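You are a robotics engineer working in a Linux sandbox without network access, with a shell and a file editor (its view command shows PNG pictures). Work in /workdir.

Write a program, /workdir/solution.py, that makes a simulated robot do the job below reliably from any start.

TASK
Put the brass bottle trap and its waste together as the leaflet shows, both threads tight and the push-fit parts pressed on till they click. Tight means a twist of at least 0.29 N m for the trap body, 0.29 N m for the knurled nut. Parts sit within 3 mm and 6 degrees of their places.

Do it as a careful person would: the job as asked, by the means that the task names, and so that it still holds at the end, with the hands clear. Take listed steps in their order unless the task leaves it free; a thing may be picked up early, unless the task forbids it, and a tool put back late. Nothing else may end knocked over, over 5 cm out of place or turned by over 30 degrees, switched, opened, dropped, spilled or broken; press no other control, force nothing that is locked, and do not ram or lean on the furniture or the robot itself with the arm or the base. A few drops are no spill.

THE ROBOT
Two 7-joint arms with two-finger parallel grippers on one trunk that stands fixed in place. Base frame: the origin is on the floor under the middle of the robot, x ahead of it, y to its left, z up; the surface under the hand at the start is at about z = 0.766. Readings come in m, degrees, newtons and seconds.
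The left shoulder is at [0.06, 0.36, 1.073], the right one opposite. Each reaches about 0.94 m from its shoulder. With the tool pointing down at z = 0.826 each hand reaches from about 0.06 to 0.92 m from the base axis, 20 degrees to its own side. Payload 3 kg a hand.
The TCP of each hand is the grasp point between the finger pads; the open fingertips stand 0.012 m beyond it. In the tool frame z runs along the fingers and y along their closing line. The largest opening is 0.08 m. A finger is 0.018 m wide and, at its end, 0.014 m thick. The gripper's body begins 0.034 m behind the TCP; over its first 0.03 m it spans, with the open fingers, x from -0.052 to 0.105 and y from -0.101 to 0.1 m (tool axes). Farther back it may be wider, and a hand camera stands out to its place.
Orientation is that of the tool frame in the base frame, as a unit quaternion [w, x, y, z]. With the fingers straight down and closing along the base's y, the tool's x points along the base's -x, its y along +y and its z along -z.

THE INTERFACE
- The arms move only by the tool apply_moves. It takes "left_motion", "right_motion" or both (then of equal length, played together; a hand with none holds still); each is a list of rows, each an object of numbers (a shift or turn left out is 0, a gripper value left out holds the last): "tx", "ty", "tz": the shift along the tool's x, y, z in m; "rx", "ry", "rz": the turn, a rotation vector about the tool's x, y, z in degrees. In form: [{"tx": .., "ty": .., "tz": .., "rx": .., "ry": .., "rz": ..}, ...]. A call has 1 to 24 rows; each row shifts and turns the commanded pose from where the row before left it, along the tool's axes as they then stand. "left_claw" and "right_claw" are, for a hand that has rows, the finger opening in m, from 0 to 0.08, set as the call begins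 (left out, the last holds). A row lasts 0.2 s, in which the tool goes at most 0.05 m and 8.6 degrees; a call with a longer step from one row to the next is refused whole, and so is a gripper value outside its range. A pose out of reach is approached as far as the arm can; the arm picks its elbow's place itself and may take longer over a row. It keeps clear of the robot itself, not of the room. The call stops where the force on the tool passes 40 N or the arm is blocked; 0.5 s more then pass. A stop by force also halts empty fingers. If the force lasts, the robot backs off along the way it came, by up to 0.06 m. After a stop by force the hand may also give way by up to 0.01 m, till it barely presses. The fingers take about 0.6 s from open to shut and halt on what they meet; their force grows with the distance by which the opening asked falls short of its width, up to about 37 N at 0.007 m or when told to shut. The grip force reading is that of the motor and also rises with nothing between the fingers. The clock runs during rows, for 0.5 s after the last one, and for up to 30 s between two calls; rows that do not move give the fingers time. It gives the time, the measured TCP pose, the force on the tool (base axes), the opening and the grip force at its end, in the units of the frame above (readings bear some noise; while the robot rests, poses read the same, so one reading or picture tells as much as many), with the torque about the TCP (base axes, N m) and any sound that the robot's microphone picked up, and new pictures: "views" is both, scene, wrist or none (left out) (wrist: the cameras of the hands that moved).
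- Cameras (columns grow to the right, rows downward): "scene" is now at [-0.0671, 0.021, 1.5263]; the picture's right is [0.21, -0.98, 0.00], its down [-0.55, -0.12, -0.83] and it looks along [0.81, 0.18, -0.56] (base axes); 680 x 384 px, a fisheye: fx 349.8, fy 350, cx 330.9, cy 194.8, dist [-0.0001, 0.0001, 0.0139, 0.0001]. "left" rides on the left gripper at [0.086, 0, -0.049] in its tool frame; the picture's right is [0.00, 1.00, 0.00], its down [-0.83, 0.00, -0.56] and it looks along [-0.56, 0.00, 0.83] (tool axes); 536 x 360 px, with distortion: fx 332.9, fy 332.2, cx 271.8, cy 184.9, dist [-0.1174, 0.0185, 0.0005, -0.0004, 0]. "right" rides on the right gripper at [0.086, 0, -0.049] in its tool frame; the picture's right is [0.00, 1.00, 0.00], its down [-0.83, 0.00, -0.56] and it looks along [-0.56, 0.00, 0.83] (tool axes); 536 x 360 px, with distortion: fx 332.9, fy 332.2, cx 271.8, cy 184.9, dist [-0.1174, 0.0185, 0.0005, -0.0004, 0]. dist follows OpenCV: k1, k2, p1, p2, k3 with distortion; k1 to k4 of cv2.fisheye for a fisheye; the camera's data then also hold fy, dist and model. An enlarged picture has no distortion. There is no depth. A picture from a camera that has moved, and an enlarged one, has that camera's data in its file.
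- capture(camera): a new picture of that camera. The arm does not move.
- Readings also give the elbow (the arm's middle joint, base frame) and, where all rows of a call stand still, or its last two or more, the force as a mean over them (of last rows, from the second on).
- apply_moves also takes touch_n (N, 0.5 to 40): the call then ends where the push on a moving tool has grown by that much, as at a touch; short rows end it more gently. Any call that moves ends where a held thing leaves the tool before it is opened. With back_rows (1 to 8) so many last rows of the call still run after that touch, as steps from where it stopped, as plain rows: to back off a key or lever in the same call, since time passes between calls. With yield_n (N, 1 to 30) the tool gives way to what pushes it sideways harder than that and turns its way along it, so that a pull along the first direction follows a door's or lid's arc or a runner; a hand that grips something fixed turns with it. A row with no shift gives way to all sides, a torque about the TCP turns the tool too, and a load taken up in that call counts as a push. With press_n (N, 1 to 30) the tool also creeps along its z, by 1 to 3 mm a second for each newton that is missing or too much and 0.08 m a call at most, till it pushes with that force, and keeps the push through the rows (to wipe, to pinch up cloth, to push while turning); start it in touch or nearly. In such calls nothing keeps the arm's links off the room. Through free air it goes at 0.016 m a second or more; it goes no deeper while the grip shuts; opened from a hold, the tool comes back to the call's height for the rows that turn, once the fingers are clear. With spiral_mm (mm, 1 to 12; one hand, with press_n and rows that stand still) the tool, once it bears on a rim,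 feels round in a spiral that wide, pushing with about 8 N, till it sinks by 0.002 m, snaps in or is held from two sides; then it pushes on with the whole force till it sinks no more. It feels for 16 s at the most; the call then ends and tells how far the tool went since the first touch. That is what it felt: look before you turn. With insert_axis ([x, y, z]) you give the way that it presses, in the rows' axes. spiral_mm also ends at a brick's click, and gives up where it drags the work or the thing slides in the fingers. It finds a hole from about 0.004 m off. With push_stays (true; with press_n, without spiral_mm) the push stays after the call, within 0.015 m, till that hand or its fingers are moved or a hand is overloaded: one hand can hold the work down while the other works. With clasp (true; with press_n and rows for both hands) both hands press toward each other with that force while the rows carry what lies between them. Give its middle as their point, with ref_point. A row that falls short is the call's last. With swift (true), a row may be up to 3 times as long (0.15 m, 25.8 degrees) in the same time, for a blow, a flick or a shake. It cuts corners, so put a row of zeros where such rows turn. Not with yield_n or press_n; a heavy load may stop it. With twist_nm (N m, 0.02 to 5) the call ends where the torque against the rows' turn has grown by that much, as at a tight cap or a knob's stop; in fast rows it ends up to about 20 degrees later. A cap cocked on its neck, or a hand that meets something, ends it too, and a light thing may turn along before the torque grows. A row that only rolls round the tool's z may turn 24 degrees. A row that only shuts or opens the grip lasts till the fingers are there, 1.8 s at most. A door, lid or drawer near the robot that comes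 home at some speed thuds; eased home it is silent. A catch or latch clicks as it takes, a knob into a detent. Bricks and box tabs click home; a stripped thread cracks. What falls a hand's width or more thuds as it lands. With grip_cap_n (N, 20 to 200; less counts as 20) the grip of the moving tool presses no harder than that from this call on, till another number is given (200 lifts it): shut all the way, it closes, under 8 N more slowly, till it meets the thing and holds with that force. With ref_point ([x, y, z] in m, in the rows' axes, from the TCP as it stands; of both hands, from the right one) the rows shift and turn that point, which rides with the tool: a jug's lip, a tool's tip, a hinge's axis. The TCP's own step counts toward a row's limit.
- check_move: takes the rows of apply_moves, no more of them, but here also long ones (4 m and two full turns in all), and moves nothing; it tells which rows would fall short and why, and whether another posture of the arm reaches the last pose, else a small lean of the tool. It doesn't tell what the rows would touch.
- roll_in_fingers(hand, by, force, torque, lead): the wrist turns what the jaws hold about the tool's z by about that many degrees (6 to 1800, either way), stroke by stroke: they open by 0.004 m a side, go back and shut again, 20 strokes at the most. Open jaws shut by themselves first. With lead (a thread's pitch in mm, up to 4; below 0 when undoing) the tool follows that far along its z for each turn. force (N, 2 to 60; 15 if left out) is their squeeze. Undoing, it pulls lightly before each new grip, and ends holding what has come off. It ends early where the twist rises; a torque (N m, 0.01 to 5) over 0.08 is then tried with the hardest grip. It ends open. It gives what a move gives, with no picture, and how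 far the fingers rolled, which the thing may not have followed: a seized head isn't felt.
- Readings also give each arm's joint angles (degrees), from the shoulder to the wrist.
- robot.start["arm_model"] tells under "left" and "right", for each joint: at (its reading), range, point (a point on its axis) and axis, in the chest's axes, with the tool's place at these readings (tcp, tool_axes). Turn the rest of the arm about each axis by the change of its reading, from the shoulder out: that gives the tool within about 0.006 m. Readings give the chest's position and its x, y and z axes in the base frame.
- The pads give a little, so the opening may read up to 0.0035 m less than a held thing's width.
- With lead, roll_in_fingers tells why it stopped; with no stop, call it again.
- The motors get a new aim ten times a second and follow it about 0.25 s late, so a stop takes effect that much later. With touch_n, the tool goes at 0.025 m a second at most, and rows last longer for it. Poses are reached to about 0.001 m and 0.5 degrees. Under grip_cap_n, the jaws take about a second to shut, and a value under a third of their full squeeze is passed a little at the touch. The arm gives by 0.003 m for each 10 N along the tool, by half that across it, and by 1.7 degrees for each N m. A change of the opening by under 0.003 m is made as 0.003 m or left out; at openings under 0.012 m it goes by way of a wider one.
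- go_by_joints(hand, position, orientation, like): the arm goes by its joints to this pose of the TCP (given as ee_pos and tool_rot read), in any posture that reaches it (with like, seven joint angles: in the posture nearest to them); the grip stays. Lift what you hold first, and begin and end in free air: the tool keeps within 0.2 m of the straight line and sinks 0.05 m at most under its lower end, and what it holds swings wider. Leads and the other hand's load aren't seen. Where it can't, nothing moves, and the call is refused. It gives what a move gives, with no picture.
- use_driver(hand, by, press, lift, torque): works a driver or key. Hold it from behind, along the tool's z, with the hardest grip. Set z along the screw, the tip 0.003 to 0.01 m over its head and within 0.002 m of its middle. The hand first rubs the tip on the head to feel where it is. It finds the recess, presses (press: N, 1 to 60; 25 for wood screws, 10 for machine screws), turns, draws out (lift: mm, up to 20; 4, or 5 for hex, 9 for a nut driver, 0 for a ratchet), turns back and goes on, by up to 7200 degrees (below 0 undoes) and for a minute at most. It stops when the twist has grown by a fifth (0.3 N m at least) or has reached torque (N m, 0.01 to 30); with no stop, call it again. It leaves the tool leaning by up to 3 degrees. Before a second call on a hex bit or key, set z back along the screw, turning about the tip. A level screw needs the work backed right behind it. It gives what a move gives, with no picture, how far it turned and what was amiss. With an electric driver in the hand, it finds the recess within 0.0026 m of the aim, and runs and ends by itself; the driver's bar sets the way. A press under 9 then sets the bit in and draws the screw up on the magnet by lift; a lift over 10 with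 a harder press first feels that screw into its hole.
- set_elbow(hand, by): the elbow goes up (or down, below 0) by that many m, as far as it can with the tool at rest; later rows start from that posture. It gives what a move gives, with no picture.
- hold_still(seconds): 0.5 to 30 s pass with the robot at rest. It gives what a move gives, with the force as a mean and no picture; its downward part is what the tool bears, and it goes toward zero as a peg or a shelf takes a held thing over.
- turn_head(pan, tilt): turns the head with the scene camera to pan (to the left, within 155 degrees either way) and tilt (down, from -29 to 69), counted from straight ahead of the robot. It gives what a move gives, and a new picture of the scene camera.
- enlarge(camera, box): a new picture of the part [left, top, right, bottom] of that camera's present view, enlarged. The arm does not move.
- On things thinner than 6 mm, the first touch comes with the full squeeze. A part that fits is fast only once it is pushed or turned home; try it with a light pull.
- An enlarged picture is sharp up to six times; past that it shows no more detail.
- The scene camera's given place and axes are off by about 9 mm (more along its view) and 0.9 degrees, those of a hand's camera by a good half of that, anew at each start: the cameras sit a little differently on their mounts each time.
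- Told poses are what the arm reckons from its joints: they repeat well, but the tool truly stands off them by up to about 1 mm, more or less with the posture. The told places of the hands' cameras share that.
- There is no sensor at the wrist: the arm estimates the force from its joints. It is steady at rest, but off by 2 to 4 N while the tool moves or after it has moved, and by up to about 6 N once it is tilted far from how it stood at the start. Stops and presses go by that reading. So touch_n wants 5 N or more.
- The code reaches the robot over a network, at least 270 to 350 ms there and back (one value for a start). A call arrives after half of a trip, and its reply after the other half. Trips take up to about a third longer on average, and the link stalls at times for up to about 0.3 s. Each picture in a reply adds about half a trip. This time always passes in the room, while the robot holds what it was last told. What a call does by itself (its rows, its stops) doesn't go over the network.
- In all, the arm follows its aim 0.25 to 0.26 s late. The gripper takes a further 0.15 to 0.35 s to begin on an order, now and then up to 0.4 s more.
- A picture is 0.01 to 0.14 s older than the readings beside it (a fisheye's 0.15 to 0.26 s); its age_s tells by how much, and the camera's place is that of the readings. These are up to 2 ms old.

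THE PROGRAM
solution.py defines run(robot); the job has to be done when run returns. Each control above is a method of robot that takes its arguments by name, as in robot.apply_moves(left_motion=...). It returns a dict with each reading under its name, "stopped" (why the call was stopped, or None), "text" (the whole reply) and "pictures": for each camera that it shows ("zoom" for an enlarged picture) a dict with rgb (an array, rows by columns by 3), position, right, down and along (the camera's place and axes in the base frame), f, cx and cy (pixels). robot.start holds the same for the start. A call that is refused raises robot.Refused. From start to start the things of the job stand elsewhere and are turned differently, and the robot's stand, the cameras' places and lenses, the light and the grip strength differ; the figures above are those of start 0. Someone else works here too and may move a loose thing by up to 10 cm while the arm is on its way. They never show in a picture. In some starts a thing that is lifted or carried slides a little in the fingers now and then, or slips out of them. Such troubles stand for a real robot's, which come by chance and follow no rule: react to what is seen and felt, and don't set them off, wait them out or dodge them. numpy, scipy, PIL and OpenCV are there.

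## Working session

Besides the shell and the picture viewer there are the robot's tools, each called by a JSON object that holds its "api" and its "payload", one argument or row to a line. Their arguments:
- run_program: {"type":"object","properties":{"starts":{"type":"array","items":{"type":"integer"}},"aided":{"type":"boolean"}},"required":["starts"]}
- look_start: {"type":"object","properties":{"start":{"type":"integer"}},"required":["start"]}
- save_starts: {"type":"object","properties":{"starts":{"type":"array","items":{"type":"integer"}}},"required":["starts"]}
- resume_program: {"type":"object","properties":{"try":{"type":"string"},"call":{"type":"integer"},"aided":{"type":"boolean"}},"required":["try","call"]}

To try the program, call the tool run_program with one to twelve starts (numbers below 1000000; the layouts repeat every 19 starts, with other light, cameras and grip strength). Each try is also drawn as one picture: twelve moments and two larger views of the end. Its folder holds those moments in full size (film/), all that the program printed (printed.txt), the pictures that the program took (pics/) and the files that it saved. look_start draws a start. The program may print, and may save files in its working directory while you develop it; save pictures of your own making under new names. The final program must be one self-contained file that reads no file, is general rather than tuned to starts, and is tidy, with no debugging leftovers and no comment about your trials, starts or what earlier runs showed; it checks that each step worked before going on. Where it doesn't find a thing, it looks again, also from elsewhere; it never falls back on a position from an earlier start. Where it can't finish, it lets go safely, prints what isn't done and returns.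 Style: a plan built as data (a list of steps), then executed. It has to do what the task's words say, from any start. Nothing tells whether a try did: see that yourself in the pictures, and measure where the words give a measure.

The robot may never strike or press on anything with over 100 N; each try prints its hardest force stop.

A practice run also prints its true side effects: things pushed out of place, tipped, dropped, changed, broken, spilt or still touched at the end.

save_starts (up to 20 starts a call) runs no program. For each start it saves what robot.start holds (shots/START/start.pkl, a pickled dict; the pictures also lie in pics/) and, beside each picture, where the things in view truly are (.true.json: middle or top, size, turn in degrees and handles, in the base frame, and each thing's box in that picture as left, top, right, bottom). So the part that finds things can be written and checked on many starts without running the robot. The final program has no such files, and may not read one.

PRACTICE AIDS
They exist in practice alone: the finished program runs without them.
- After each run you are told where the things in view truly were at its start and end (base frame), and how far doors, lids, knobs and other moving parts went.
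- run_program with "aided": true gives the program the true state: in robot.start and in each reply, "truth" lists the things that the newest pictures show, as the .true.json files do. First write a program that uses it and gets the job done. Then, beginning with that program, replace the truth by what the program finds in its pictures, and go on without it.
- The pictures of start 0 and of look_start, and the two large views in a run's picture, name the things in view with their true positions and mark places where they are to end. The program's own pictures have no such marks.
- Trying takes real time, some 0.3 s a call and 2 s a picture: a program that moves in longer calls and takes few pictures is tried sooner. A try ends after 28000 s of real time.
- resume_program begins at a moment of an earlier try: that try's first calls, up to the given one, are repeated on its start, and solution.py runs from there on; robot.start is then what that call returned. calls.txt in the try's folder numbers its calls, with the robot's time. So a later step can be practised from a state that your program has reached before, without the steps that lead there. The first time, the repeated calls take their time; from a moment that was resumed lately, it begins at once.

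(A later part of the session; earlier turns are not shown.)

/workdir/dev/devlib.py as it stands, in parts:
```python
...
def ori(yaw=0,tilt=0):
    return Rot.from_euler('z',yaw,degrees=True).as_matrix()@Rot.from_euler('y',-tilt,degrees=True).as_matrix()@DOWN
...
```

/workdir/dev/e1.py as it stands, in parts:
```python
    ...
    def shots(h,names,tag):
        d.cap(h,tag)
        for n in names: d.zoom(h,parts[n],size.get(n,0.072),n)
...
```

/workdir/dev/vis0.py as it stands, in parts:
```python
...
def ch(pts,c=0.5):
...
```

{"api": "resume_program", "payload": {
  "try": "runs/012_start0",
  "call": 55,
  "aided": true
}}

```text
start 0: the program ran to its end; ended at 228 s after 60 calls; force stops 1, the hardest at 40 N; side effects: trap body is still touched; picture: runs/013_start0/film.png
truly, at the start (base frame, m): black seal middle [0.528, 0.26, 0.785], turned -90.0 degrees; inlet tube middle [0.758, 0.235, 0.83], turned -90.0 degrees; blue washer middle [0.605, 0.27, 0.786], turned -90.0 degrees; white seal middle [0.533, -0.09, 0.786], turned -90.0 degrees; hair catcher middle [0.618, 0.01, 0.793], turned -90.0 degrees; trap body middle [0.683, 0.274, 0.808], turned -90.0 degrees; knurled nut middle [0.62, -0.065, 0.784], turned -90.0 degrees; waste body middle [0.533, 0.0, 0.8], turned -90.0 degrees; waste flange middle [0.533, -0.18, 0.784], turned -90.0 degrees; waste dome middle [0.62, -0.155, 0.783], turned -90.0 degrees; bottle trap leaflet middle [0.735, -0.035, 0.923], turned -90.0 degrees; lid middle [0.6, 0.46, 0.814], turned -90.0 degrees; wad of toilet paper middle [0.53, 0.388, 0.783], turned 8.0 degrees; wad of toilet paper middle [0.624, 0.378, 0.785], turned 121.0 degrees; bottle trap board middle [0.638, 0.045, 0.779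], turned -90.0 degrees; face cream jar middle [0.6, 0.46, 0.791], turned -90.0 degrees
truly, at the end (base frame, m): black seal middle [0.583, 0.125, 0.843], turned -90.0 degrees; inlet tube middle [0.758, 0.235, 0.83], turned -90.0 degrees; blue washer middle [0.605, 0.27, 0.786], turned -90.0 degrees; white seal middle [0.533, -0.09, 0.786], turned -90.0 degrees; hair catcher middle [0.618, 0.01, 0.793], turned -90.0 degrees; trap body middle [0.582, 0.109, 0.879], turned -96.0 degrees; knurled nut middle [0.62, -0.065, 0.784], turned -90.0 degrees; waste body middle [0.533, 0.0, 0.8], turned -90.0 degrees; waste flange middle [0.533, -0.18, 0.784], turned -90.0 degrees; waste dome middle [0.62, -0.155, 0.783], turned -90.0 degrees; trap bottle middle [0.583, 0.125, 0.816], turned -90.0 degrees; bottle trap board middle [0.638, 0.045, 0.779], turned -90.0 degrees; bottle trap leaflet middle [0.735, -0.035, 0.923], turned -90.0 degrees; wad of toilet paper middle [0.624, 0.378, 0.785], turned 121.0 degrees; wad of toilet paper middle [0.53, 0.388, 0.783], turned 8.0 degrees; lid middle [0.6, 0.46, 0.814], turned -90.0 degrees
6 stop None []
 left t 200.8 p [0.5831, 0.1249, 0.9105] q [0.0, 1.0, 0.004, 0.003] F [0.0, 0.0, 0.3] M [0.02, -0.07, 0.06] w 0.0507 0.1 stop None []
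 left t 203.4 p [0.5842, 0.1247, 0.9114] q [0.004, -0.008, 1.0, 0.0] F [1.0, 1.1, 5.3] M [0.01, 0.08, -0.03] w 0.0508 0.4 stop None []
 left t 205.7 p [0.5842, 0.1247, 0.9115] q [0.003, -0.008, 1.0, 0.0] F [2.0, -0.2, 6.2] M [0.11, 0.13, -0.12] w 0.0408 36.9 stop None []
turn9 left t 208.8 p [0.583, 0.1237, 0.911] q [0.001, 0.703, 0.711, 0.0] F [0.2, -3.5, 5.9] M [0.06, 0.33, 0.07] w 0.0408 36.9 stop None []
turn9 left t 211.4 p [0.582, 0.1248, 0.9105] q [0.0, 1.0, 0.005, 0.002] F [-3.3, 0.9, 6.5] M [0.13, 0.06, 0.12] w 0.0408 36.8 stop None []
 left t 213.7 p [0.582, 0.1248, 0.9104] q [0.0, 1.0, 0.007, 0.003] F [-0.4, -0.2, 2.2] M [0.11, 0.05, 0.12] w 0.0498 0.0 stop None []
 left t 216.3 p [0.5839, 0.125, 0.9109] q [0.004, -0.007, 1.0, 0.0] F [1.9, -2.4, 5.0] M [0.31, -0.06, 0.01] w 0.0498 0.2 stop None []
 left t 217.7 p [0.5834, 0.1248, 0.911] q [0.004, -0.008, 1.0, -0.001] F [-0.9, -1.3, 5.2] M [0.11, -0.05, -0.1] w 0.0408 36.5 stop None []
turn10 left t 220.3 p [0.5829, 0.1242, 0.9107] q [0.001, 0.702, 0.712, -0.001] F [1.8, -0.8, 2.6] M [0.04, 0.38, 0.18] w 0.0408 37.1 stop None []
turn10 left t 222.8 p [0.5828, 0.1246, 0.9104] q [0.0, 0.976, 0.22, 0.002] F [0.8, -0.2, 0.1] M [0.01, 0.09, 0.16] w 0.0405 36.0 stop stopped in row 8 (left hand): the torque grew by the amount asked; the commanded pose is now the measured one []
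[{'name': 'trap body', 'centre': [0.583, 0.109, 0.879], 'size': [0.084, 0.053, 0.066], 'yaw': -90.0, 'tilt': 0, 'foot_top_z': [0.846, 0.912]}, {'name': 'trap bottle', 'centre': [0.583, 0.125, 0.816], 'size': [0.11, 0.11, 0.083], 'yaw': -90.0, 'tilt': 0, 'foot_top_z': [0.775, 0.858]}]
more left t 224.7 p [0.5827, 0.1246, 0.9103] q [0.0, 0.981, 0.195, 0.002] F [1.4, -2.2, 0.1] M [0.13, 0.05, 0.19] w 0.0401 35.1 stop None []
more left t 226.2 p [0.5826, 0.1246, 0.9103] q [0.0, 0.985, 0.172, 0.002] F [0.6, -1.7, 0.8] M [0.02, -0.01, 0.33] w 0.0401 34.3 stop None []
more left t 227.6 p [0.5826, 0.1246, 0.9103] q [0.0, 0.989, 0.146, 0.001] F [-0.4, -0.7, -0.7] M [-0.01, -0.06, 0.52] w 0.0401 35.0 stop None []
[{'name': 'trap body', 'centre': [0.582, 0.109, 0.879], 'size': [0.084, 0.053, 0.066], 'yaw': -96.0, 'tilt': 0, 'foot_top_z': [0.846, 0.912]}, {'name': 'trap bottle', 'centre': [0.583, 0.125, 0.816], 'size': [0.11, 0.11, 0.083], 'yaw': -90.0, 'tilt': 0, 'foot_top_z': [0.775, 0.858]}]
```

```bash
cd /workdir; grep -e turn -e limit runs/013_start0/printed.txt | sed -e 's/ left t [0-9.]* p//' -e 's/stop None//' | cut -c1-190; tail -8 runs/013_start0/calls.txt
```

```text
turn0 [0.583, 0.1254, 0.9175] q [-0.001, 0.706, 0.708, 0.0] F [-0.3, 1.2, 5.5] M [0.21, -0.02, 0.09] w 0.0406 37.6  []
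turn0 [0.5836, 0.1252, 0.9171] q [0.0, 1.0, 0.004, 0.003] F [0.1, 1.0, 5.1] M [0.02, 0.02, 0.05] w 0.0406 37.3  []
turn1 [0.583, 0.125, 0.9136] q [-0.001, 0.707, 0.707, 0.0] F [-1.2, 0.5, 6.8] M [0.01, 0.12, -0.02] w 0.0408 36.9  []
turn1 [0.5832, 0.1248, 0.9129] q [0.0, 1.0, 0.002, 0.003] F [2.9, -0.4, 5.3] M [0.14, 0.22, 0.07] w 0.0408 36.6  []
 [0.5832, 0.125, 0.9138] q [0.001, -0.006, 1.0, 0.001] F [0.8, -1.4, -0.1] M [0.19, -0.04, 0.09] w 0.0408 36.6 stop stopped in row 1 (left hand): the force on the tool passed its limit at 40
turn2 [0.583, 0.1239, 0.913] q [0.001, 0.705, 0.709, 0.001] F [-2.5, -3.8, 5.7] M [0.15, 0.16, 0.05] w 0.041 1.2  []
turn2 [0.5834, 0.1252, 0.9127] q [0.0, 1.0, 0.002, 0.001] F [-0.5, -0.7, 5.8] M [0.03, 0.09, -0.06] w 0.041 1.0  []
turn3 [0.5827, 0.1243, 0.9129] q [0.0, 0.704, 0.71, -0.001] F [-0.7, -5.0, 5.4] M [0.28, 0.53, 0.03] w 0.0405 36.9  []
turn3 [0.582, 0.1249, 0.9125] q [0.0, 1.0, 0.005, 0.0] F [-3.6, -0.5, 5.0] M [0.13, -0.22, 0.04] w 0.0405 36.7  []
turn4 [0.5828, 0.1242, 0.9126] q [0.001, 0.702, 0.713, -0.001] F [1.6, 0.9, 3.9] M [-0.04, 0.55, 0.09] w 0.0408 36.8  []
turn4 [0.5822, 0.1249, 0.9121] q [0.0, 1.0, 0.004, 0.001] F [-0.4, -1.8, 4.3] M [0.29, 0.2, 0.1] w 0.0408 37.1  []
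turn5 [0.5831, 0.1241, 0.9124] q [0.0, 0.703, 0.711, 0.001] F [-0.3, -4.0, 3.0] M [0.0, 0.03, 0.01] w 0.0408 37.1  []
turn5 [0.5823, 0.1251, 0.912] q [0.0, 1.0, 0.005, 0.001] F [-2.1, 1.4, 5.7] M [-0.07, -0.02, -0.02] w 0.0408 36.8  []
turn6 [0.583, 0.1241, 0.9122] q [0.001, 0.703, 0.711, -0.001] F [3.5, -2.1, 5.2] M [0.09, 0.52, -0.03] w 0.0408 37.2  []
turn6 [0.5821, 0.1249, 0.9118] q [0.0, 1.0, 0.005, 0.002] F [-0.9, -0.6, 4.7] M [0.11, 0.1, 0.04] w 0.0408 37.0  []
turn7 [0.5832, 0.1242, 0.9119] q [-0.001, 0.702, 0.712, 0.002] F [1.2, -1.3, 4.2] M [0.18, 0.06, 0.04] w 0.0406 36.9  []
turn7 [0.5824, 0.1248, 0.9115] q [0.0, 1.0, 0.006, 0.002] F [-2.6, -0.8, 2.8] M [-0.01, 0.07, 0.13] w 0.0406 37.4  []
turn8 [0.583, 0.1249, 0.9111] q [0.001, 0.705, 0.709, -0.001] F [0.7, 0.3, 5.5] M [0.07, 0.26, 0.06] w 0.0406 37.3  []
turn8 [0.5831, 0.1249, 0.9106] q [0.0, 1.0, 0.003, 0.003] F [-0.4, 0.3, 6.1] M [0.04, -0.03, 0.03] w 0.0406 36.6  []
turn9 [0.583, 0.1237, 0.911] q [0.001, 0.703, 0.711, 0.0] F [0.2, -3.5, 5.9] M [0.06, 0.33, 0.07] w 0.0408 36.9  []
turn9 [0.582, 0.1248, 0.9105] q [0.0, 1.0, 0.005, 0.002] F [-3.3, 0.9, 6.5] M [0.13, 0.06, 0.12] w 0.0408 36.8  []
turn10 [0.5829, 0.1242, 0.9107] q [0.001, 0.702, 0.712, -0.001] F [1.8, -0.8, 2.6] M [0.04, 0.38, 0.18] w 0.0408 37.1  []
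turn10 [0.5828, 0.1246, 0.9104] q [0.0, 0.976, 0.22, 0.002] F [0.8, -0.2, 0.1] M [0.01, 0.09, 0.16] w 0.0405 36.0 stop stopped in row 8 (left hand): the torque grew by the amount asked; the 
108 217.7 s apply_moves
109 220.3 s apply_moves
110 222.8 s apply_moves
111 223.1 s capture
112 224.7 s apply_moves
113 226.2 s apply_moves
114 227.6 s apply_moves
115 227.9 s capture
```

```bash
cd /workdir
grep -n -B4 -A1 turn1\  runs/013_start0/printed.txt | cut -c1-150 | head -6
cat > dev/kin.py <<'E'
import sys; sys.path.insert(0,'/workdir/dev')
from devlib import *
def rotm(a,t):
    K=np.array([[0,-a[2],a[1]],[a[2],0,-a[0]],[-a[1],a[0],0]]);return np.eye(3)+np.sin(t)[:,None,None]*K+(1-np.cos(t))[:,None,None]*(K@K)
class Arm:
    def __init__(s,m,chest):
        s.at=np.radians(m['at']);s.lim=np.radians(m['range']);s.pt=np.array(m['point'])+chest
        s.ax=np.array(m['axis']);s.ax/=np.linalg.norm(s.ax,axis=1)[:,None];s.tcp=np.array(m['tcp'])+chest;s.R=np.array(m['tool_axes']).T
    def fk(s,q):
        q=np.atleast_2d(q);R=np.tile(np.eye(3),(len(q),1,1));t=np.zeros((len(q),3));P=[];A=[]
        for i in range(7):
            P.append(R@s.pt[i]+t);A.append(R@s.ax[i]);R=R@rotm(s.ax[i],q[:,i]-s.at[i]);t=P[-1]-R@s.pt[i]
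        return R@s.tcp+t,R@s.R,np.stack(P,1),np.stack(A,1)
    def ik(s,p,R,q,it=60,null=0.0):
        q=np.array(np.atleast_2d(q))
        for k in range(it):
            x,Q,P,A=s.fk(q);e=np.c_[p-x,0.25*Rot.from_matrix(R@Q.transpose(0,2,1)).as_rotvec()]
            J=np.concatenate([np.cross(A,x[:,None]-P),0.25*A],2).transpose(0,2,1)
            Ji=J.transpose(0,2,1)@np.linalg.inv(J@J.transpose(0,2,1)+3e-4*np.eye(6));dq=(Ji@e[...,None])[...,0]
            dq/=np.maximum(1,abs(dq).max(1)/0.3)[:,None];q=np.clip(q+dq,s.lim[:,0],s.lim[:,1])
        return q,np.linalg.norm(e,axis=1)
if __name__=='__main__':
    st=pickle.load(open('shots/0/start.pkl','rb'));a=Arm(st['arm_model']['left'],np.array(st['chest position']))
    rng=np.random.default_rng(0);np.set_printoptions(precision=2,suppress=True,linewidth=170)
    FL=np.diag([-1,-1,1.])
    for B in((.583,.125),(.683,.025),(.583,-.025)):
      for tilt in (75,):
        p=np.r_[B,0.915];q,e=a.ik(p,ori(-40,tilt)@FL,rng.uniform(a.lim[:,0],a.lim[:,1],(400,7)));q=q[e<1e-3]
        q=q[a.fk(q)[2][:,3,2]>1.15]
        lo=np.full(len(q),-40);hi=lo.copy();Q={}
        for sg,arr in((-1,lo),(1,hi)):
            c=q.copy();ok=np.ones(len(q),bool)
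            for yaw in range(-40+5*sg,-105 if sg<0 else 35,5*sg):
                n,e=a.ik(p,ori(yaw,tilt)@FL,c,8);P=a.fk(n)[2]
                ok&=(e<1e-3)&(abs(n-c).max(1)<np.radians(14))&(np.minimum(n-a.lim[:,0],a.lim[:,1]-n).min(1)>0.12)&(P[:,4,2]>0.89);c=np.where(ok[:,None],n,c);arr[ok]=yaw
            Q[sg]=c
        print(B,tilt)
        for i in np.argsort(lo-hi)[[0,3,8,14]]: print(' ',lo[i],hi[i],np.degrees(Q[-1][i]).round(),np.degrees(Q[1][i]).round(),'elbow',a.fk(q[i])[2][0,3],'wrist',a.fk(Q[-1][i])[2][0,4],a.fk(Q[1][i])[2][0,4])
E
python3 dev/kin.py
```

```text
5-turn0 left t 102.2 p [0.5836, 0.1252, 0.9171] q [0.0, 1.0, 0.004, 0.003] F [0.1, 1.0, 5.1] M [0.02, 0.02, 0.05] w 0.0406 37.3 stop None []
6- left t 104.3 p [0.5836, 0.1252, 0.9171] q [0.0, 1.0, 0.004, 0.003] F [-0.1, -0.9, -0.1] M [0.03, 0.01, 0.07] w 0.0507 0.1 stop None []
7- left t 106.9 p [0.5828, 0.1248, 0.9141] q [-0.001, -0.003, 1.0, -0.001] F [-0.8, 0.9, -1.5] M [-0.07, -0.17, 0.05] w 0.0507 0.0 stop None []
8- left t 108.8 p [0.5829, 0.1249, 0.9142] q [-0.001, 0.0, 1.0, -0.001] F [-0.3, 0.4, -1.2] M [-0.04, -0.14, 0.07] w 0.0408 37.3 stop None []
9:turn1 left t 111.5 p [0.583, 0.125, 0.9136] q [-0.001, 0.707, 0.707, 0.0] F [-1.2, 0.5, 6.8] M [0.01, 0.12, -0.02] w 0.0408 36.9 stop None []
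10:turn1 left t 114.5 p [0.5832, 0.1248, 0.9129] q [0.0, 1.0, 0.002, 0.003] F [2.9, -0.4, 5.3] M [0.14, 0.22, 0.07] w 0.0408 36.6 stop None []
(0.583, 0.125) 75
  -100 -40 [ 134.  -47. -123.  120.   48.   53.   47.] [ 132.  -36. -115.  136.  155.   37.  -19.] elbow [0.26 0.47 1.31] wrist [0.55 0.32 1.03] [0.47 0.26 1.05]
  -100 -40 [ 24.  31. -21. 117.  84.  88.  33.] [ 35.  14. -15. 140. 155.  52.  15.] elbow [0.2  0.29 1.36] wrist [0.57 0.31 1.04] [0.43 0.22 1.05]
  -100 -40 [-123.  -48.  121.  117.  103.  111.   35.] [-96. -29. 118. 142. 158.  61.  33.] elbow [0.15 0.18 1.33] wrist [0.57 0.31 1.04] [0.41 0.2  1.04]
  -100 -40 [-38.  40.  48. 119.  57.  59.  42.] [-38.  26.  56. 138. 154.  42.  -8.] elbow [0.24 0.42 1.34] wrist [0.56 0.32 1.03] [0.46 0.25 1.05]
(0.683, 0.025) 75
  -100 -40 [-8. 48. 28. 92. 65. 64. 50.] [ -2.  35.  30. 111. 160.  34.  -3.] elbow [0.3  0.33 1.29] wrist [0.65 0.22 1.02] [0.55 0.14 1.05]
  -100 -40 [ 39.  50. -34.  91. 101.  94.  47.] [ 58.  35. -32. 114. 160.  44.  30.] elbow [0.22 0.18 1.29] wrist [0.65 0.22 1.03] [0.52 0.11 1.04]
  -100 -40 [-3. 47. 22. 91. 69. 67. 48.] [  4.  33.  24. 111. 159.  35.   0.] elbow [0.29 0.31 1.3 ] wrist [0.65 0.22 1.02] [0.55 0.14 1.05]
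  -100 -40 [20. 45. -9. 91. 86. 81. 46.] [ 32.  30.  -6. 113. 159.  40.  16.] elbow [0.26 0.25 1.3 ] wrist [0.65 0.22 1.03] [0.53 0.12 1.05]
(0.583, -0.025) 75Traceback (most recent call last):
  File "/workdir/dev/kin.py", line 38, in <module>
    for i in np.argsort(lo-hi)[[0,3,8,14]]: print(' ',lo[i],hi[i],np.degrees(Q[-1][i]).round(),np.degrees(Q[1][i]).round(),'elbow',a.fk(q[i])[2][0,3],'wrist',a.fk(Q[-1][i])[2][0,4],a.fk(Q[1][i])[2][0,4])
             ~~~~~~~~~~~~~~~~~^^^^^^^^^^^^
IndexError: index 0 is out of bounds for axis 0 with size 0
```

```bash
cd /workdir; ls; ls dev runs; cat dev/devlib.py
```

```text
dev
pics
runs
shots
solution.py
start0
survey.py
dev:
boss.py
cal0.pkl
devlib.py
e1.py
e2.py
e3.py
kin.py
meas.py
meas2.py
room.py
sheet.py
side.py
top.py
vis0.py

runs:
002_start1
003_start0
004_start0
006_start0
007_start0
008_start0
009_start0
010_start0
011_start0
012_start0
013_start0
import numpy as np, pickle, cv2
from scipy.spatial.transform import Rotation as Rot
def Rq(q): return Rot.from_quat([q[1],q[2],q[3],q[0]]).as_matrix()
DOWN=Rq([0,0,1,0])
def ori(yaw=0,tilt=0):
    return Rot.from_euler('z',yaw,degrees=True).as_matrix()@Rot.from_euler('y',-tilt,degrees=True).as_matrix()@DOWN
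def project(pic,P):
    P=np.atleast_2d(P)-pic['position']
    x,y,z=P@pic['right'],P@pic['down'],P@pic['along']
    x,y=x/z,y/z
    if pic.get('model')=='radial':
        k1,k2,p1,p2,k3=pic['dist'];r2=x*x+y*y;g=1+k1*r2+k2*r2**2+k3*r2**3
        x,y=x*g+2*p1*x*y+p2*(r2+2*x*x),y*g+p1*(r2+2*y*y)+2*p2*x*y
    elif pic.get('model')=='fisheye':
        r=np.hypot(x,y)+1e-12;t=np.arctan(r);k=pic['dist']
        g=t*(1+k[0]*t**2+k[1]*t**4+k[2]*t**6+k[3]*t**8)/r;x,y=x*g,y*g
    return np.c_[pic['cx']+pic['f']*x,pic['cy']+pic.get('fy',pic['f'])*y]
class Dev:
    def __init__(s,robot):
        s.r=robot;s.st=robot.start;s.shots=[];s.full={}
        s.cmd={h:(np.array(s.st[h+'_ee_pos']),Rq(s.st[h+'_tool_rot'])) for h in('left','right')}
    def pose(s,h): return np.array(s.st[h+'_ee_pos']),Rq(s.st[h+'_tool_rot'])
    def brief(s,h,tag=''):
        st=s.st
        extra=[l for l in st['text'].split('\n') if not l.startswith(('left_','right_','clock','chest','head','left joints allow','right joints allow','stops so far','stopped in'))]
        print(tag,h,'t',st['clock'],'p',st[h+'_ee_pos'],'q',st[h+'_tool_rot'],'F',st[h+'_wrist_force'],'M',st[h+'_moment'],'w',st[h+'_gripper_width'],st[h+'_grip_force'],'stop',st['stopped'],extra)
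    def mv(s,h,p,R=None,step=0.04,claw=None,tag='',still=0,**kw):
        p0,R0=s.pose(h)
        if R is None: R=R0
        p=np.array(p,float)
        rv=Rot.from_matrix(R0.T@R).as_rotvec()
        n=int(max(np.linalg.norm(p-p0)/step,np.degrees(np.linalg.norm(rv))/8))+1
        rows=[];Rc=R0
        for i in range(n):
            t=Rc.T@(p-p0)/n; r=np.degrees(rv/n)
            rows.append(dict(tx=t[0],ty=t[1],tz=t[2],rx=r[0],ry=r[1],rz=r[2]))
            Rc=Rc@Rot.from_rotvec(rv/n).as_matrix()
        rows+=[dict(tx=0)]*still
        if claw is not None: kw[h+'_claw']=claw
        for i in range(0,len(rows),24):
            s.st=s.r.apply_moves(**{h+'_motion':rows[i:i+24]},**kw)
            if s.st['stopped']: break
        s.brief(h,tag)
        return s.st
    def rows(s,h,rows,claw=None,tag='',**kw):
        if claw is not None: kw[h+'_claw']=claw
        s.st=s.r.apply_moves(**{h+'_motion':rows},**kw); s.brief(h,tag); return s.st
    def keep(s,r,cam,key,tag):
        pic=dict(r['pictures'][key]);pic['cam']=cam;pic['tag']=tag
        st=r if 'left_ee_pos' in r else s.st
        if cam!='scene':
            pic['tp']=np.array(st[cam+'_ee_pos']);pic['tq']=st[cam+'_tool_rot'];pic['w']=st[cam+'_gripper_width'];pic['joints']=st[cam+'_joint angles']
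        pic['truth']=r.get('truth')
        s.shots.append(pic);return pic
    def cap(s,cam,tag=''):
        s.full[cam]=s.keep(s.r.capture(camera=cam),cam,cam,tag);return s.full[cam]
    def zoom(s,cam,P,size,tag=''):
        pic=s.full[cam];u,v=project(pic,P)[0];d=np.linalg.norm(np.array(P)-pic['position'])
        h=size/2*pic['f']/d;H,W=pic['rgb'].shape[:2]
        box=[max(0,u-h),max(0,v-h),min(W,u+h),min(H,v+h)]
        if box[2]-box[0]<10 or box[3]-box[1]<10: print('not in view',tag);return
        return s.keep(s.r.enlarge(camera=cam,box=[int(round(b)) for b in box]),cam,'zoom',tag)
    def aim(s,h,P,dist,yaw,tilt,up=0):
        R=ori(yaw,tilt);al=R@np.array([-0.5616,0,0.8274]);dn=R@np.array([-0.8274,0,-0.5616])
        c=np.array(P)-dist*(al*np.cos(np.radians(up))-dn*np.sin(np.radians(up)))
        return s.mv(h,c-R@np.array([0.086,0,-0.049]),R)
    def save(s,name='shots.pkl'): pickle.dump(s.shots,open(name,'wb'))
```

```bash
cd /workdir; cat dev/kin.py; cat dev/vis0.py; cat dev/e3.py; cat dev/room.py
```

```text
import sys; sys.path.insert(0,'/workdir/dev')
from devlib import *
def rotm(a,t):
    K=np.array([[0,-a[2],a[1]],[a[2],0,-a[0]],[-a[1],a[0],0]]);return np.eye(3)+np.sin(t)[:,None,None]*K+(1-np.cos(t))[:,None,None]*(K@K)
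class Arm:
    def __init__(s,m,chest):
        s.at=np.radians(m['at']);s.lim=np.radians(m['range']);s.pt=np.array(m['point'])+chest
        s.ax=np.array(m['axis']);s.ax/=np.linalg.norm(s.ax,axis=1)[:,None];s.tcp=np.array(m['tcp'])+chest;s.R=np.array(m['tool_axes']).T
    def fk(s,q):
        q=np.atleast_2d(q);R=np.tile(np.eye(3),(len(q),1,1));t=np.zeros((len(q),3));P=[];A=[]
        for i in range(7):
            P.append(R@s.pt[i]+t);A.append(R@s.ax[i]);R=R@rotm(s.ax[i],q[:,i]-s.at[i]);t=P[-1]-R@s.pt[i]
        return R@s.tcp+t,R@s.R,np.stack(P,1),np.stack(A,1)
    def ik(s,p,R,q,it=60,null=0.0):
        q=np.array(np.atleast_2d(q))
        for k in range(it):
            x,Q,P,A=s.fk(q);e=np.c_[p-x,0.25*Rot.from_matrix(R@Q.transpose(0,2,1)).as_rotvec()]
            J=np.concatenate([np.cross(A,x[:,None]-P),0.25*A],2).transpose(0,2,1)
            Ji=J.transpose(0,2,1)@np.linalg.inv(J@J.transpose(0,2,1)+3e-4*np.eye(6));dq=(Ji@e[...,None])[...,0]
            dq/=np.maximum(1,abs(dq).max(1)/0.3)[:,None];q=np.clip(q+dq,s.lim[:,0],s.lim[:,1])
        return q,np.linalg.norm(e,axis=1)
if __name__=='__main__':
    st=pickle.load(open('shots/0/start.pkl','rb'));a=Arm(st['arm_model']['left'],np.array(st['chest position']))
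    rng=np.random.default_rng(0);np.set_printoptions(precision=2,suppress=True,linewidth=170)
    FL=np.diag([-1,-1,1.])
    for B in((.583,.125),(.683,.025),(.583,-.025)):
      for tilt in (75,):
        p=np.r_[B,0.915];q,e=a.ik(p,ori(-40,tilt)@FL,rng.uniform(a.lim[:,0],a.lim[:,1],(400,7)));q=q[e<1e-3]
        q=q[a.fk(q)[2][:,3,2]>1.15]
        lo=np.full(len(q),-40);hi=lo.copy();Q={}
        for sg,arr in((-1,lo),(1,hi)):
            c=q.copy();ok=np.ones(len(q),bool)
            for yaw in range(-40+5*sg,-105 if sg<0 else 35,5*sg):
                n,e=a.ik(p,ori(yaw,tilt)@FL,c,8);P=a.fk(n)[2]
                ok&=(e<1e-3)&(abs(n-c).max(1)<np.radians(14))&(np.minimum(n-a.lim[:,0],a.lim[:,1]-n).min(1)>0.12)&(P[:,4,2]>0.89);c=np.where(ok[:,None],n,c);arr[ok]=yaw
            Q[sg]=c
        print(B,tilt)
        for i in np.argsort(lo-hi)[[0,3,8,14]]: print(' ',lo[i],hi[i],np.degrees(Q[-1][i]).round(),np.degrees(Q[1][i]).round(),'elbow',a.fk(q[i])[2][0,3],'wrist',a.fk(Q[-1][i])[2][0,4],a.fk(Q[1][i])[2][0,4])
from meas import *
from scipy.optimize import minimize
def ch(pts,c=0.5):
    "chamfer the corners; each vertex (r,z[,c])"
    P=[np.array(p[:2],float) for p in pts];o=[]
    for i,p in enumerate(P):
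        cc=pts[i][2] if len(pts[i])>2 else c
        a,b=P[i-1]-p,P[(i+1)%len(P)]-p
        if cc==0 or p[0]==0 or (a[0]*b[1]-a[1]*b[0])>0: o.append(p);continue
        o+=[p+cc*a/np.linalg.norm(a),p+cc*b/np.linalg.norm(b)]
    return np.array(o)
def grad(pic,s=1.2):
    img=cv2.GaussianBlur(np.log(pic['rgb'].astype(np.float32)+25),(0,0),s)
    gx,gy=cv2.Sobel(img,-1,1,0)/8,cv2.Sobel(img,-1,0,1)/8
    return np.stack([(gx*gx).sum(2),(gx*gy).sum(2),(gy*gy).sum(2)],-1)
def visible(prof,P,C):
    m=np.zeros((1300,400),np.uint8);cv2.fillPoly(m,[np.round(prof*10+[0,100]).astype(np.int32)],1);m=cv2.erode(m,np.ones((2,2)))
    d=C-P;d/=np.linalg.norm(d,axis=1)[:,None];Q=P[:,None]+np.arange(0.4,120,0.4)[None,:,None]*d[:,None]
    r=np.minimum(np.hypot(Q[...,0],Q[...,1])*10+.5,399).astype(int);z=np.clip(Q[...,2]*10+100.5,0,1299).astype(int)
    return ~m[z,r].any(1)
def outline(prof,C,step=1.5):
    P=[];T=[]
    for i,(r,z) in enumerate(prof):
        if r==0: continue
        a=np.arange(0,2*np.pi,step/r);P.append(np.c_[r*np.cos(a),r*np.sin(a),0*a+z]);T.append(np.c_[-np.sin(a),np.cos(a),0*a])
        r2,z2=prof[(i+1)%len(prof)]
        if abs(r2-r)<0.01 and z2-z>1.5:
            zz=np.arange(z+.5,z2,step)
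            for sg in(1,-1):
                a=np.arctan2(C[1],C[0])+sg*np.arccos(min(1,r/np.hypot(*C[:2])))
                P.append(np.c_[0*zz+r*np.cos(a),0*zz+r*np.sin(a),zz]);T.append(np.tile([0,0,1.],(len(zz),1)))
    P,T=np.vstack(P),np.vstack(T);k=visible(prof,P,C);return P[k],T[k]
def uvn(pic,prof,org):
    P,T=outline(prof,(pic['position']-org)*1e3);P=org+P*1e-3
    u=project(pic,P);t=project(pic,P+1e-4*T)-u;t/=np.linalg.norm(t,axis=1)[:,None];return P,u,np.c_[-t[:,1],t[:,0]]
def score(G,u,n):
    g=cv2.remap(G,u[...,0].astype(np.float32),u[...,1].astype(np.float32),cv2.INTER_LINEAR)
    e=g[...,0]*n[:,0]**2+2*g[...,1]*n[:,0]*n[:,1]+g[...,2]*n[:,1]**2;tot=g[...,0]+g[...,2]
    m=np.sqrt(tot);return (m/(m+0.02)*(e/(tot+1e-9))**6).mean(-1)
def best(pic,prof,org,rng=60):
    P,u,n=uvn(pic,prof,org);c=u.mean(0);G=grad(pic,2.0);sh=np.mgrid[-rng:rng+1:3,-rng:rng+1:3].reshape(2,-1).T
    b=max((sc.max(),s,*sh[sc.argmax()]) for s in np.arange(0.94,1.061,0.015) for sc in [score(G,(c+(u-c)*s)[None]+sh[:,None],n)])
    G=grad(pic);r=minimize(lambda x:-score(G,((c+(u-c)*(1+x[0]/100))+x[1:])[None],n)[0],[(b[1]-1)*100,b[2],b[3]],method='Powell')
    return P,c+(u-c)*(1+r.x[0]/100)+r.x[1:],r
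def draw(pic,u,im=None):
    im=pic['rgb'].copy() if im is None else im
    for q in u: cv2.circle(im,(int(q[0]*8),int(q[1]*8)),8,(255,0,0),-1,cv2.LINE_AA,shift=3)
    return im
PROF={'white':[(20.2,0),(28.5,0),(28.5,6),(20.2,6)],'black':[(22,0),(26.5,0),(26.5,5),(22,5)],'blue':[(16,0),(19.5,0),(19.5,7),(16,7)],
'flange':[(13.2,0),(16.3,0),(16.3,13),(28.5,13),(28.5,18),(13.2,18)]}
Z0={'white':8,'black':8,'blue':8}
def org(n): return np.r_[POS[n],0.775+Z0.get(n,0)*1e-3]
if __name__=='__main__':
    cal={}
    for cam,its in (('right',[(1,'white'),(8,'white'),(15,'white'),(5,'flange'),(12,'flange'),(18,'flange')]),('left',[(32,'black'),(38,'black'),(43,'black'),(33,'blue'),(39,'blue'),(44,'blue')])):
        c=np.zeros(6)
        for rng in(60,24):
            B=[(i,)+best(corr(S[i],c),ch(PROF[n]),org(n),rng) for i,n in its]
            r=least_squares(lambda c:np.concatenate([((project(corr(S[i],c),P)-u)/np.sqrt(len(u))).ravel() for i,P,u,_ in B]+[c[:3]/20,c[3:]/2]),c,loss='soft_l1');c=r.x
            print(cam,c.round(2),[(b[3].x.round(1).tolist(),round(-b[3].fun,2)) for b in B])
        cal[cam]=c;cal[cam+'im']=[draw(S[i],uvn(corr(S[i],c),ch(PROF[n]),org(n))[1]) for i,n in its]
    sheet(cal.pop('rightim')+cal.pop('leftim'),'pics/s.png',cols=3,scale=0.8);pickle.dump(cal,open('dev/cal0.pkl','wb'))
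def run(robot):
    d=Dev(robot)
    def body():
        r=robot.capture(camera='scene');d.keep(r,'scene','scene','s')
        print([t for t in r['truth'] if t['name'] in('trap body','trap bottle')] if isinstance(r['truth'],list) else [t for t in r['truth']['things'] if 'trap bo' in t['name']])
    for k in range(12):
        d.rows('left',[dict(tx=0)]*3,claw=0.05)
        d.rows('left',[dict(rz=-20)]*12 if k==0 else [dict(rz=-20)]*9)
        d.rows('left',[dict(tx=0)]*1,claw=0)
        for j in range(2):
            d.rows('left',[dict(rz=10)]*9,press_n=5,twist_nm=0.25,tag='turn%d'%k)
            if d.st['stopped']: break
        if d.st['stopped']: break
    body()
    for j in range(3):
        d.rows('left',[dict(rz=1)]*3,tag='more')
        if abs(d.st['left_moment'][2])>0.45: break
    body()
    d.save()
import sys; sys.path.insert(0,'dev')
from devlib import *
def ray(p,u,v):
    x=np.array([(u-p['cx'])/p['f'],(v-p['cy'])/p.get('fy',p['f'])])
    if p.get('model')=='fisheye': x=cv2.fisheye.undistortPoints(x[None,None],np.eye(3),p['dist'])[0,0]
    d=x[0]*p['right']+x[1]*p['down']+p['along'];return d/np.linalg.norm(d)
def hit(p,u,v,ax,val):
    d=ray(p,u,v);return p['position']+d*(val-p['position'][ax])/d[ax]
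def sc(s): return pickle.load(open(f'shots/{s}/start.pkl','rb'))['pictures']['scene']
B={0:(.583,.125),1:(.583,.075),5:(.683,.025),9:(.683,.075),17:(.633,.075),6:(.683,.125),4:(.583,.075),13:(.583,.025),7:(.583,.025)}
def rel(s,P): return (P-np.r_[B[s],0]).round(3)
print('counter front right',rel(5,hit(sc(5),1142-680,1002-768,2,.766)),rel(1,hit(sc(1),1131-680,278,2,.766)))
print('counter back',rel(7,hit(sc(7),950-680,105,2,.766)),rel(13,hit(sc(13),945-680,105,2,.766)))
print('floor/right wall',rel(5,hit(sc(5),1146-680,1030-768,2,0)),rel(6,hit(sc(6),502,340,2,0)),rel(1,hit(sc(1),1138-680,305,2,0)))
for xb in (0.33,0.35,0.37):
  print('rail corner',rel(17,hit(sc(17),567,182,0,B[17][0]+xb)),'cupboard front-bottom-right',rel(17,hit(sc(17),1043-680,934-768,0,B[17][0]+xb-0.15)))
S=pickle.load(open('runs/003_start0/pics/006_zoom.json'.replace('runs/003_start0/pics/006_zoom.json','runs/004_start0/shots.pkl'),'rb'))
import json
p={k:(np.array(v) if isinstance(v,list) else v) for k,v in json.load(open('runs/003_start0/pics/006_zoom.json')).items()}
print('leaflet top right',rel(0,hit(p,1292-680,83,1,-0.245)),'bottom right',rel(0,hit(p,1272-680,497,2,0.775)))
```

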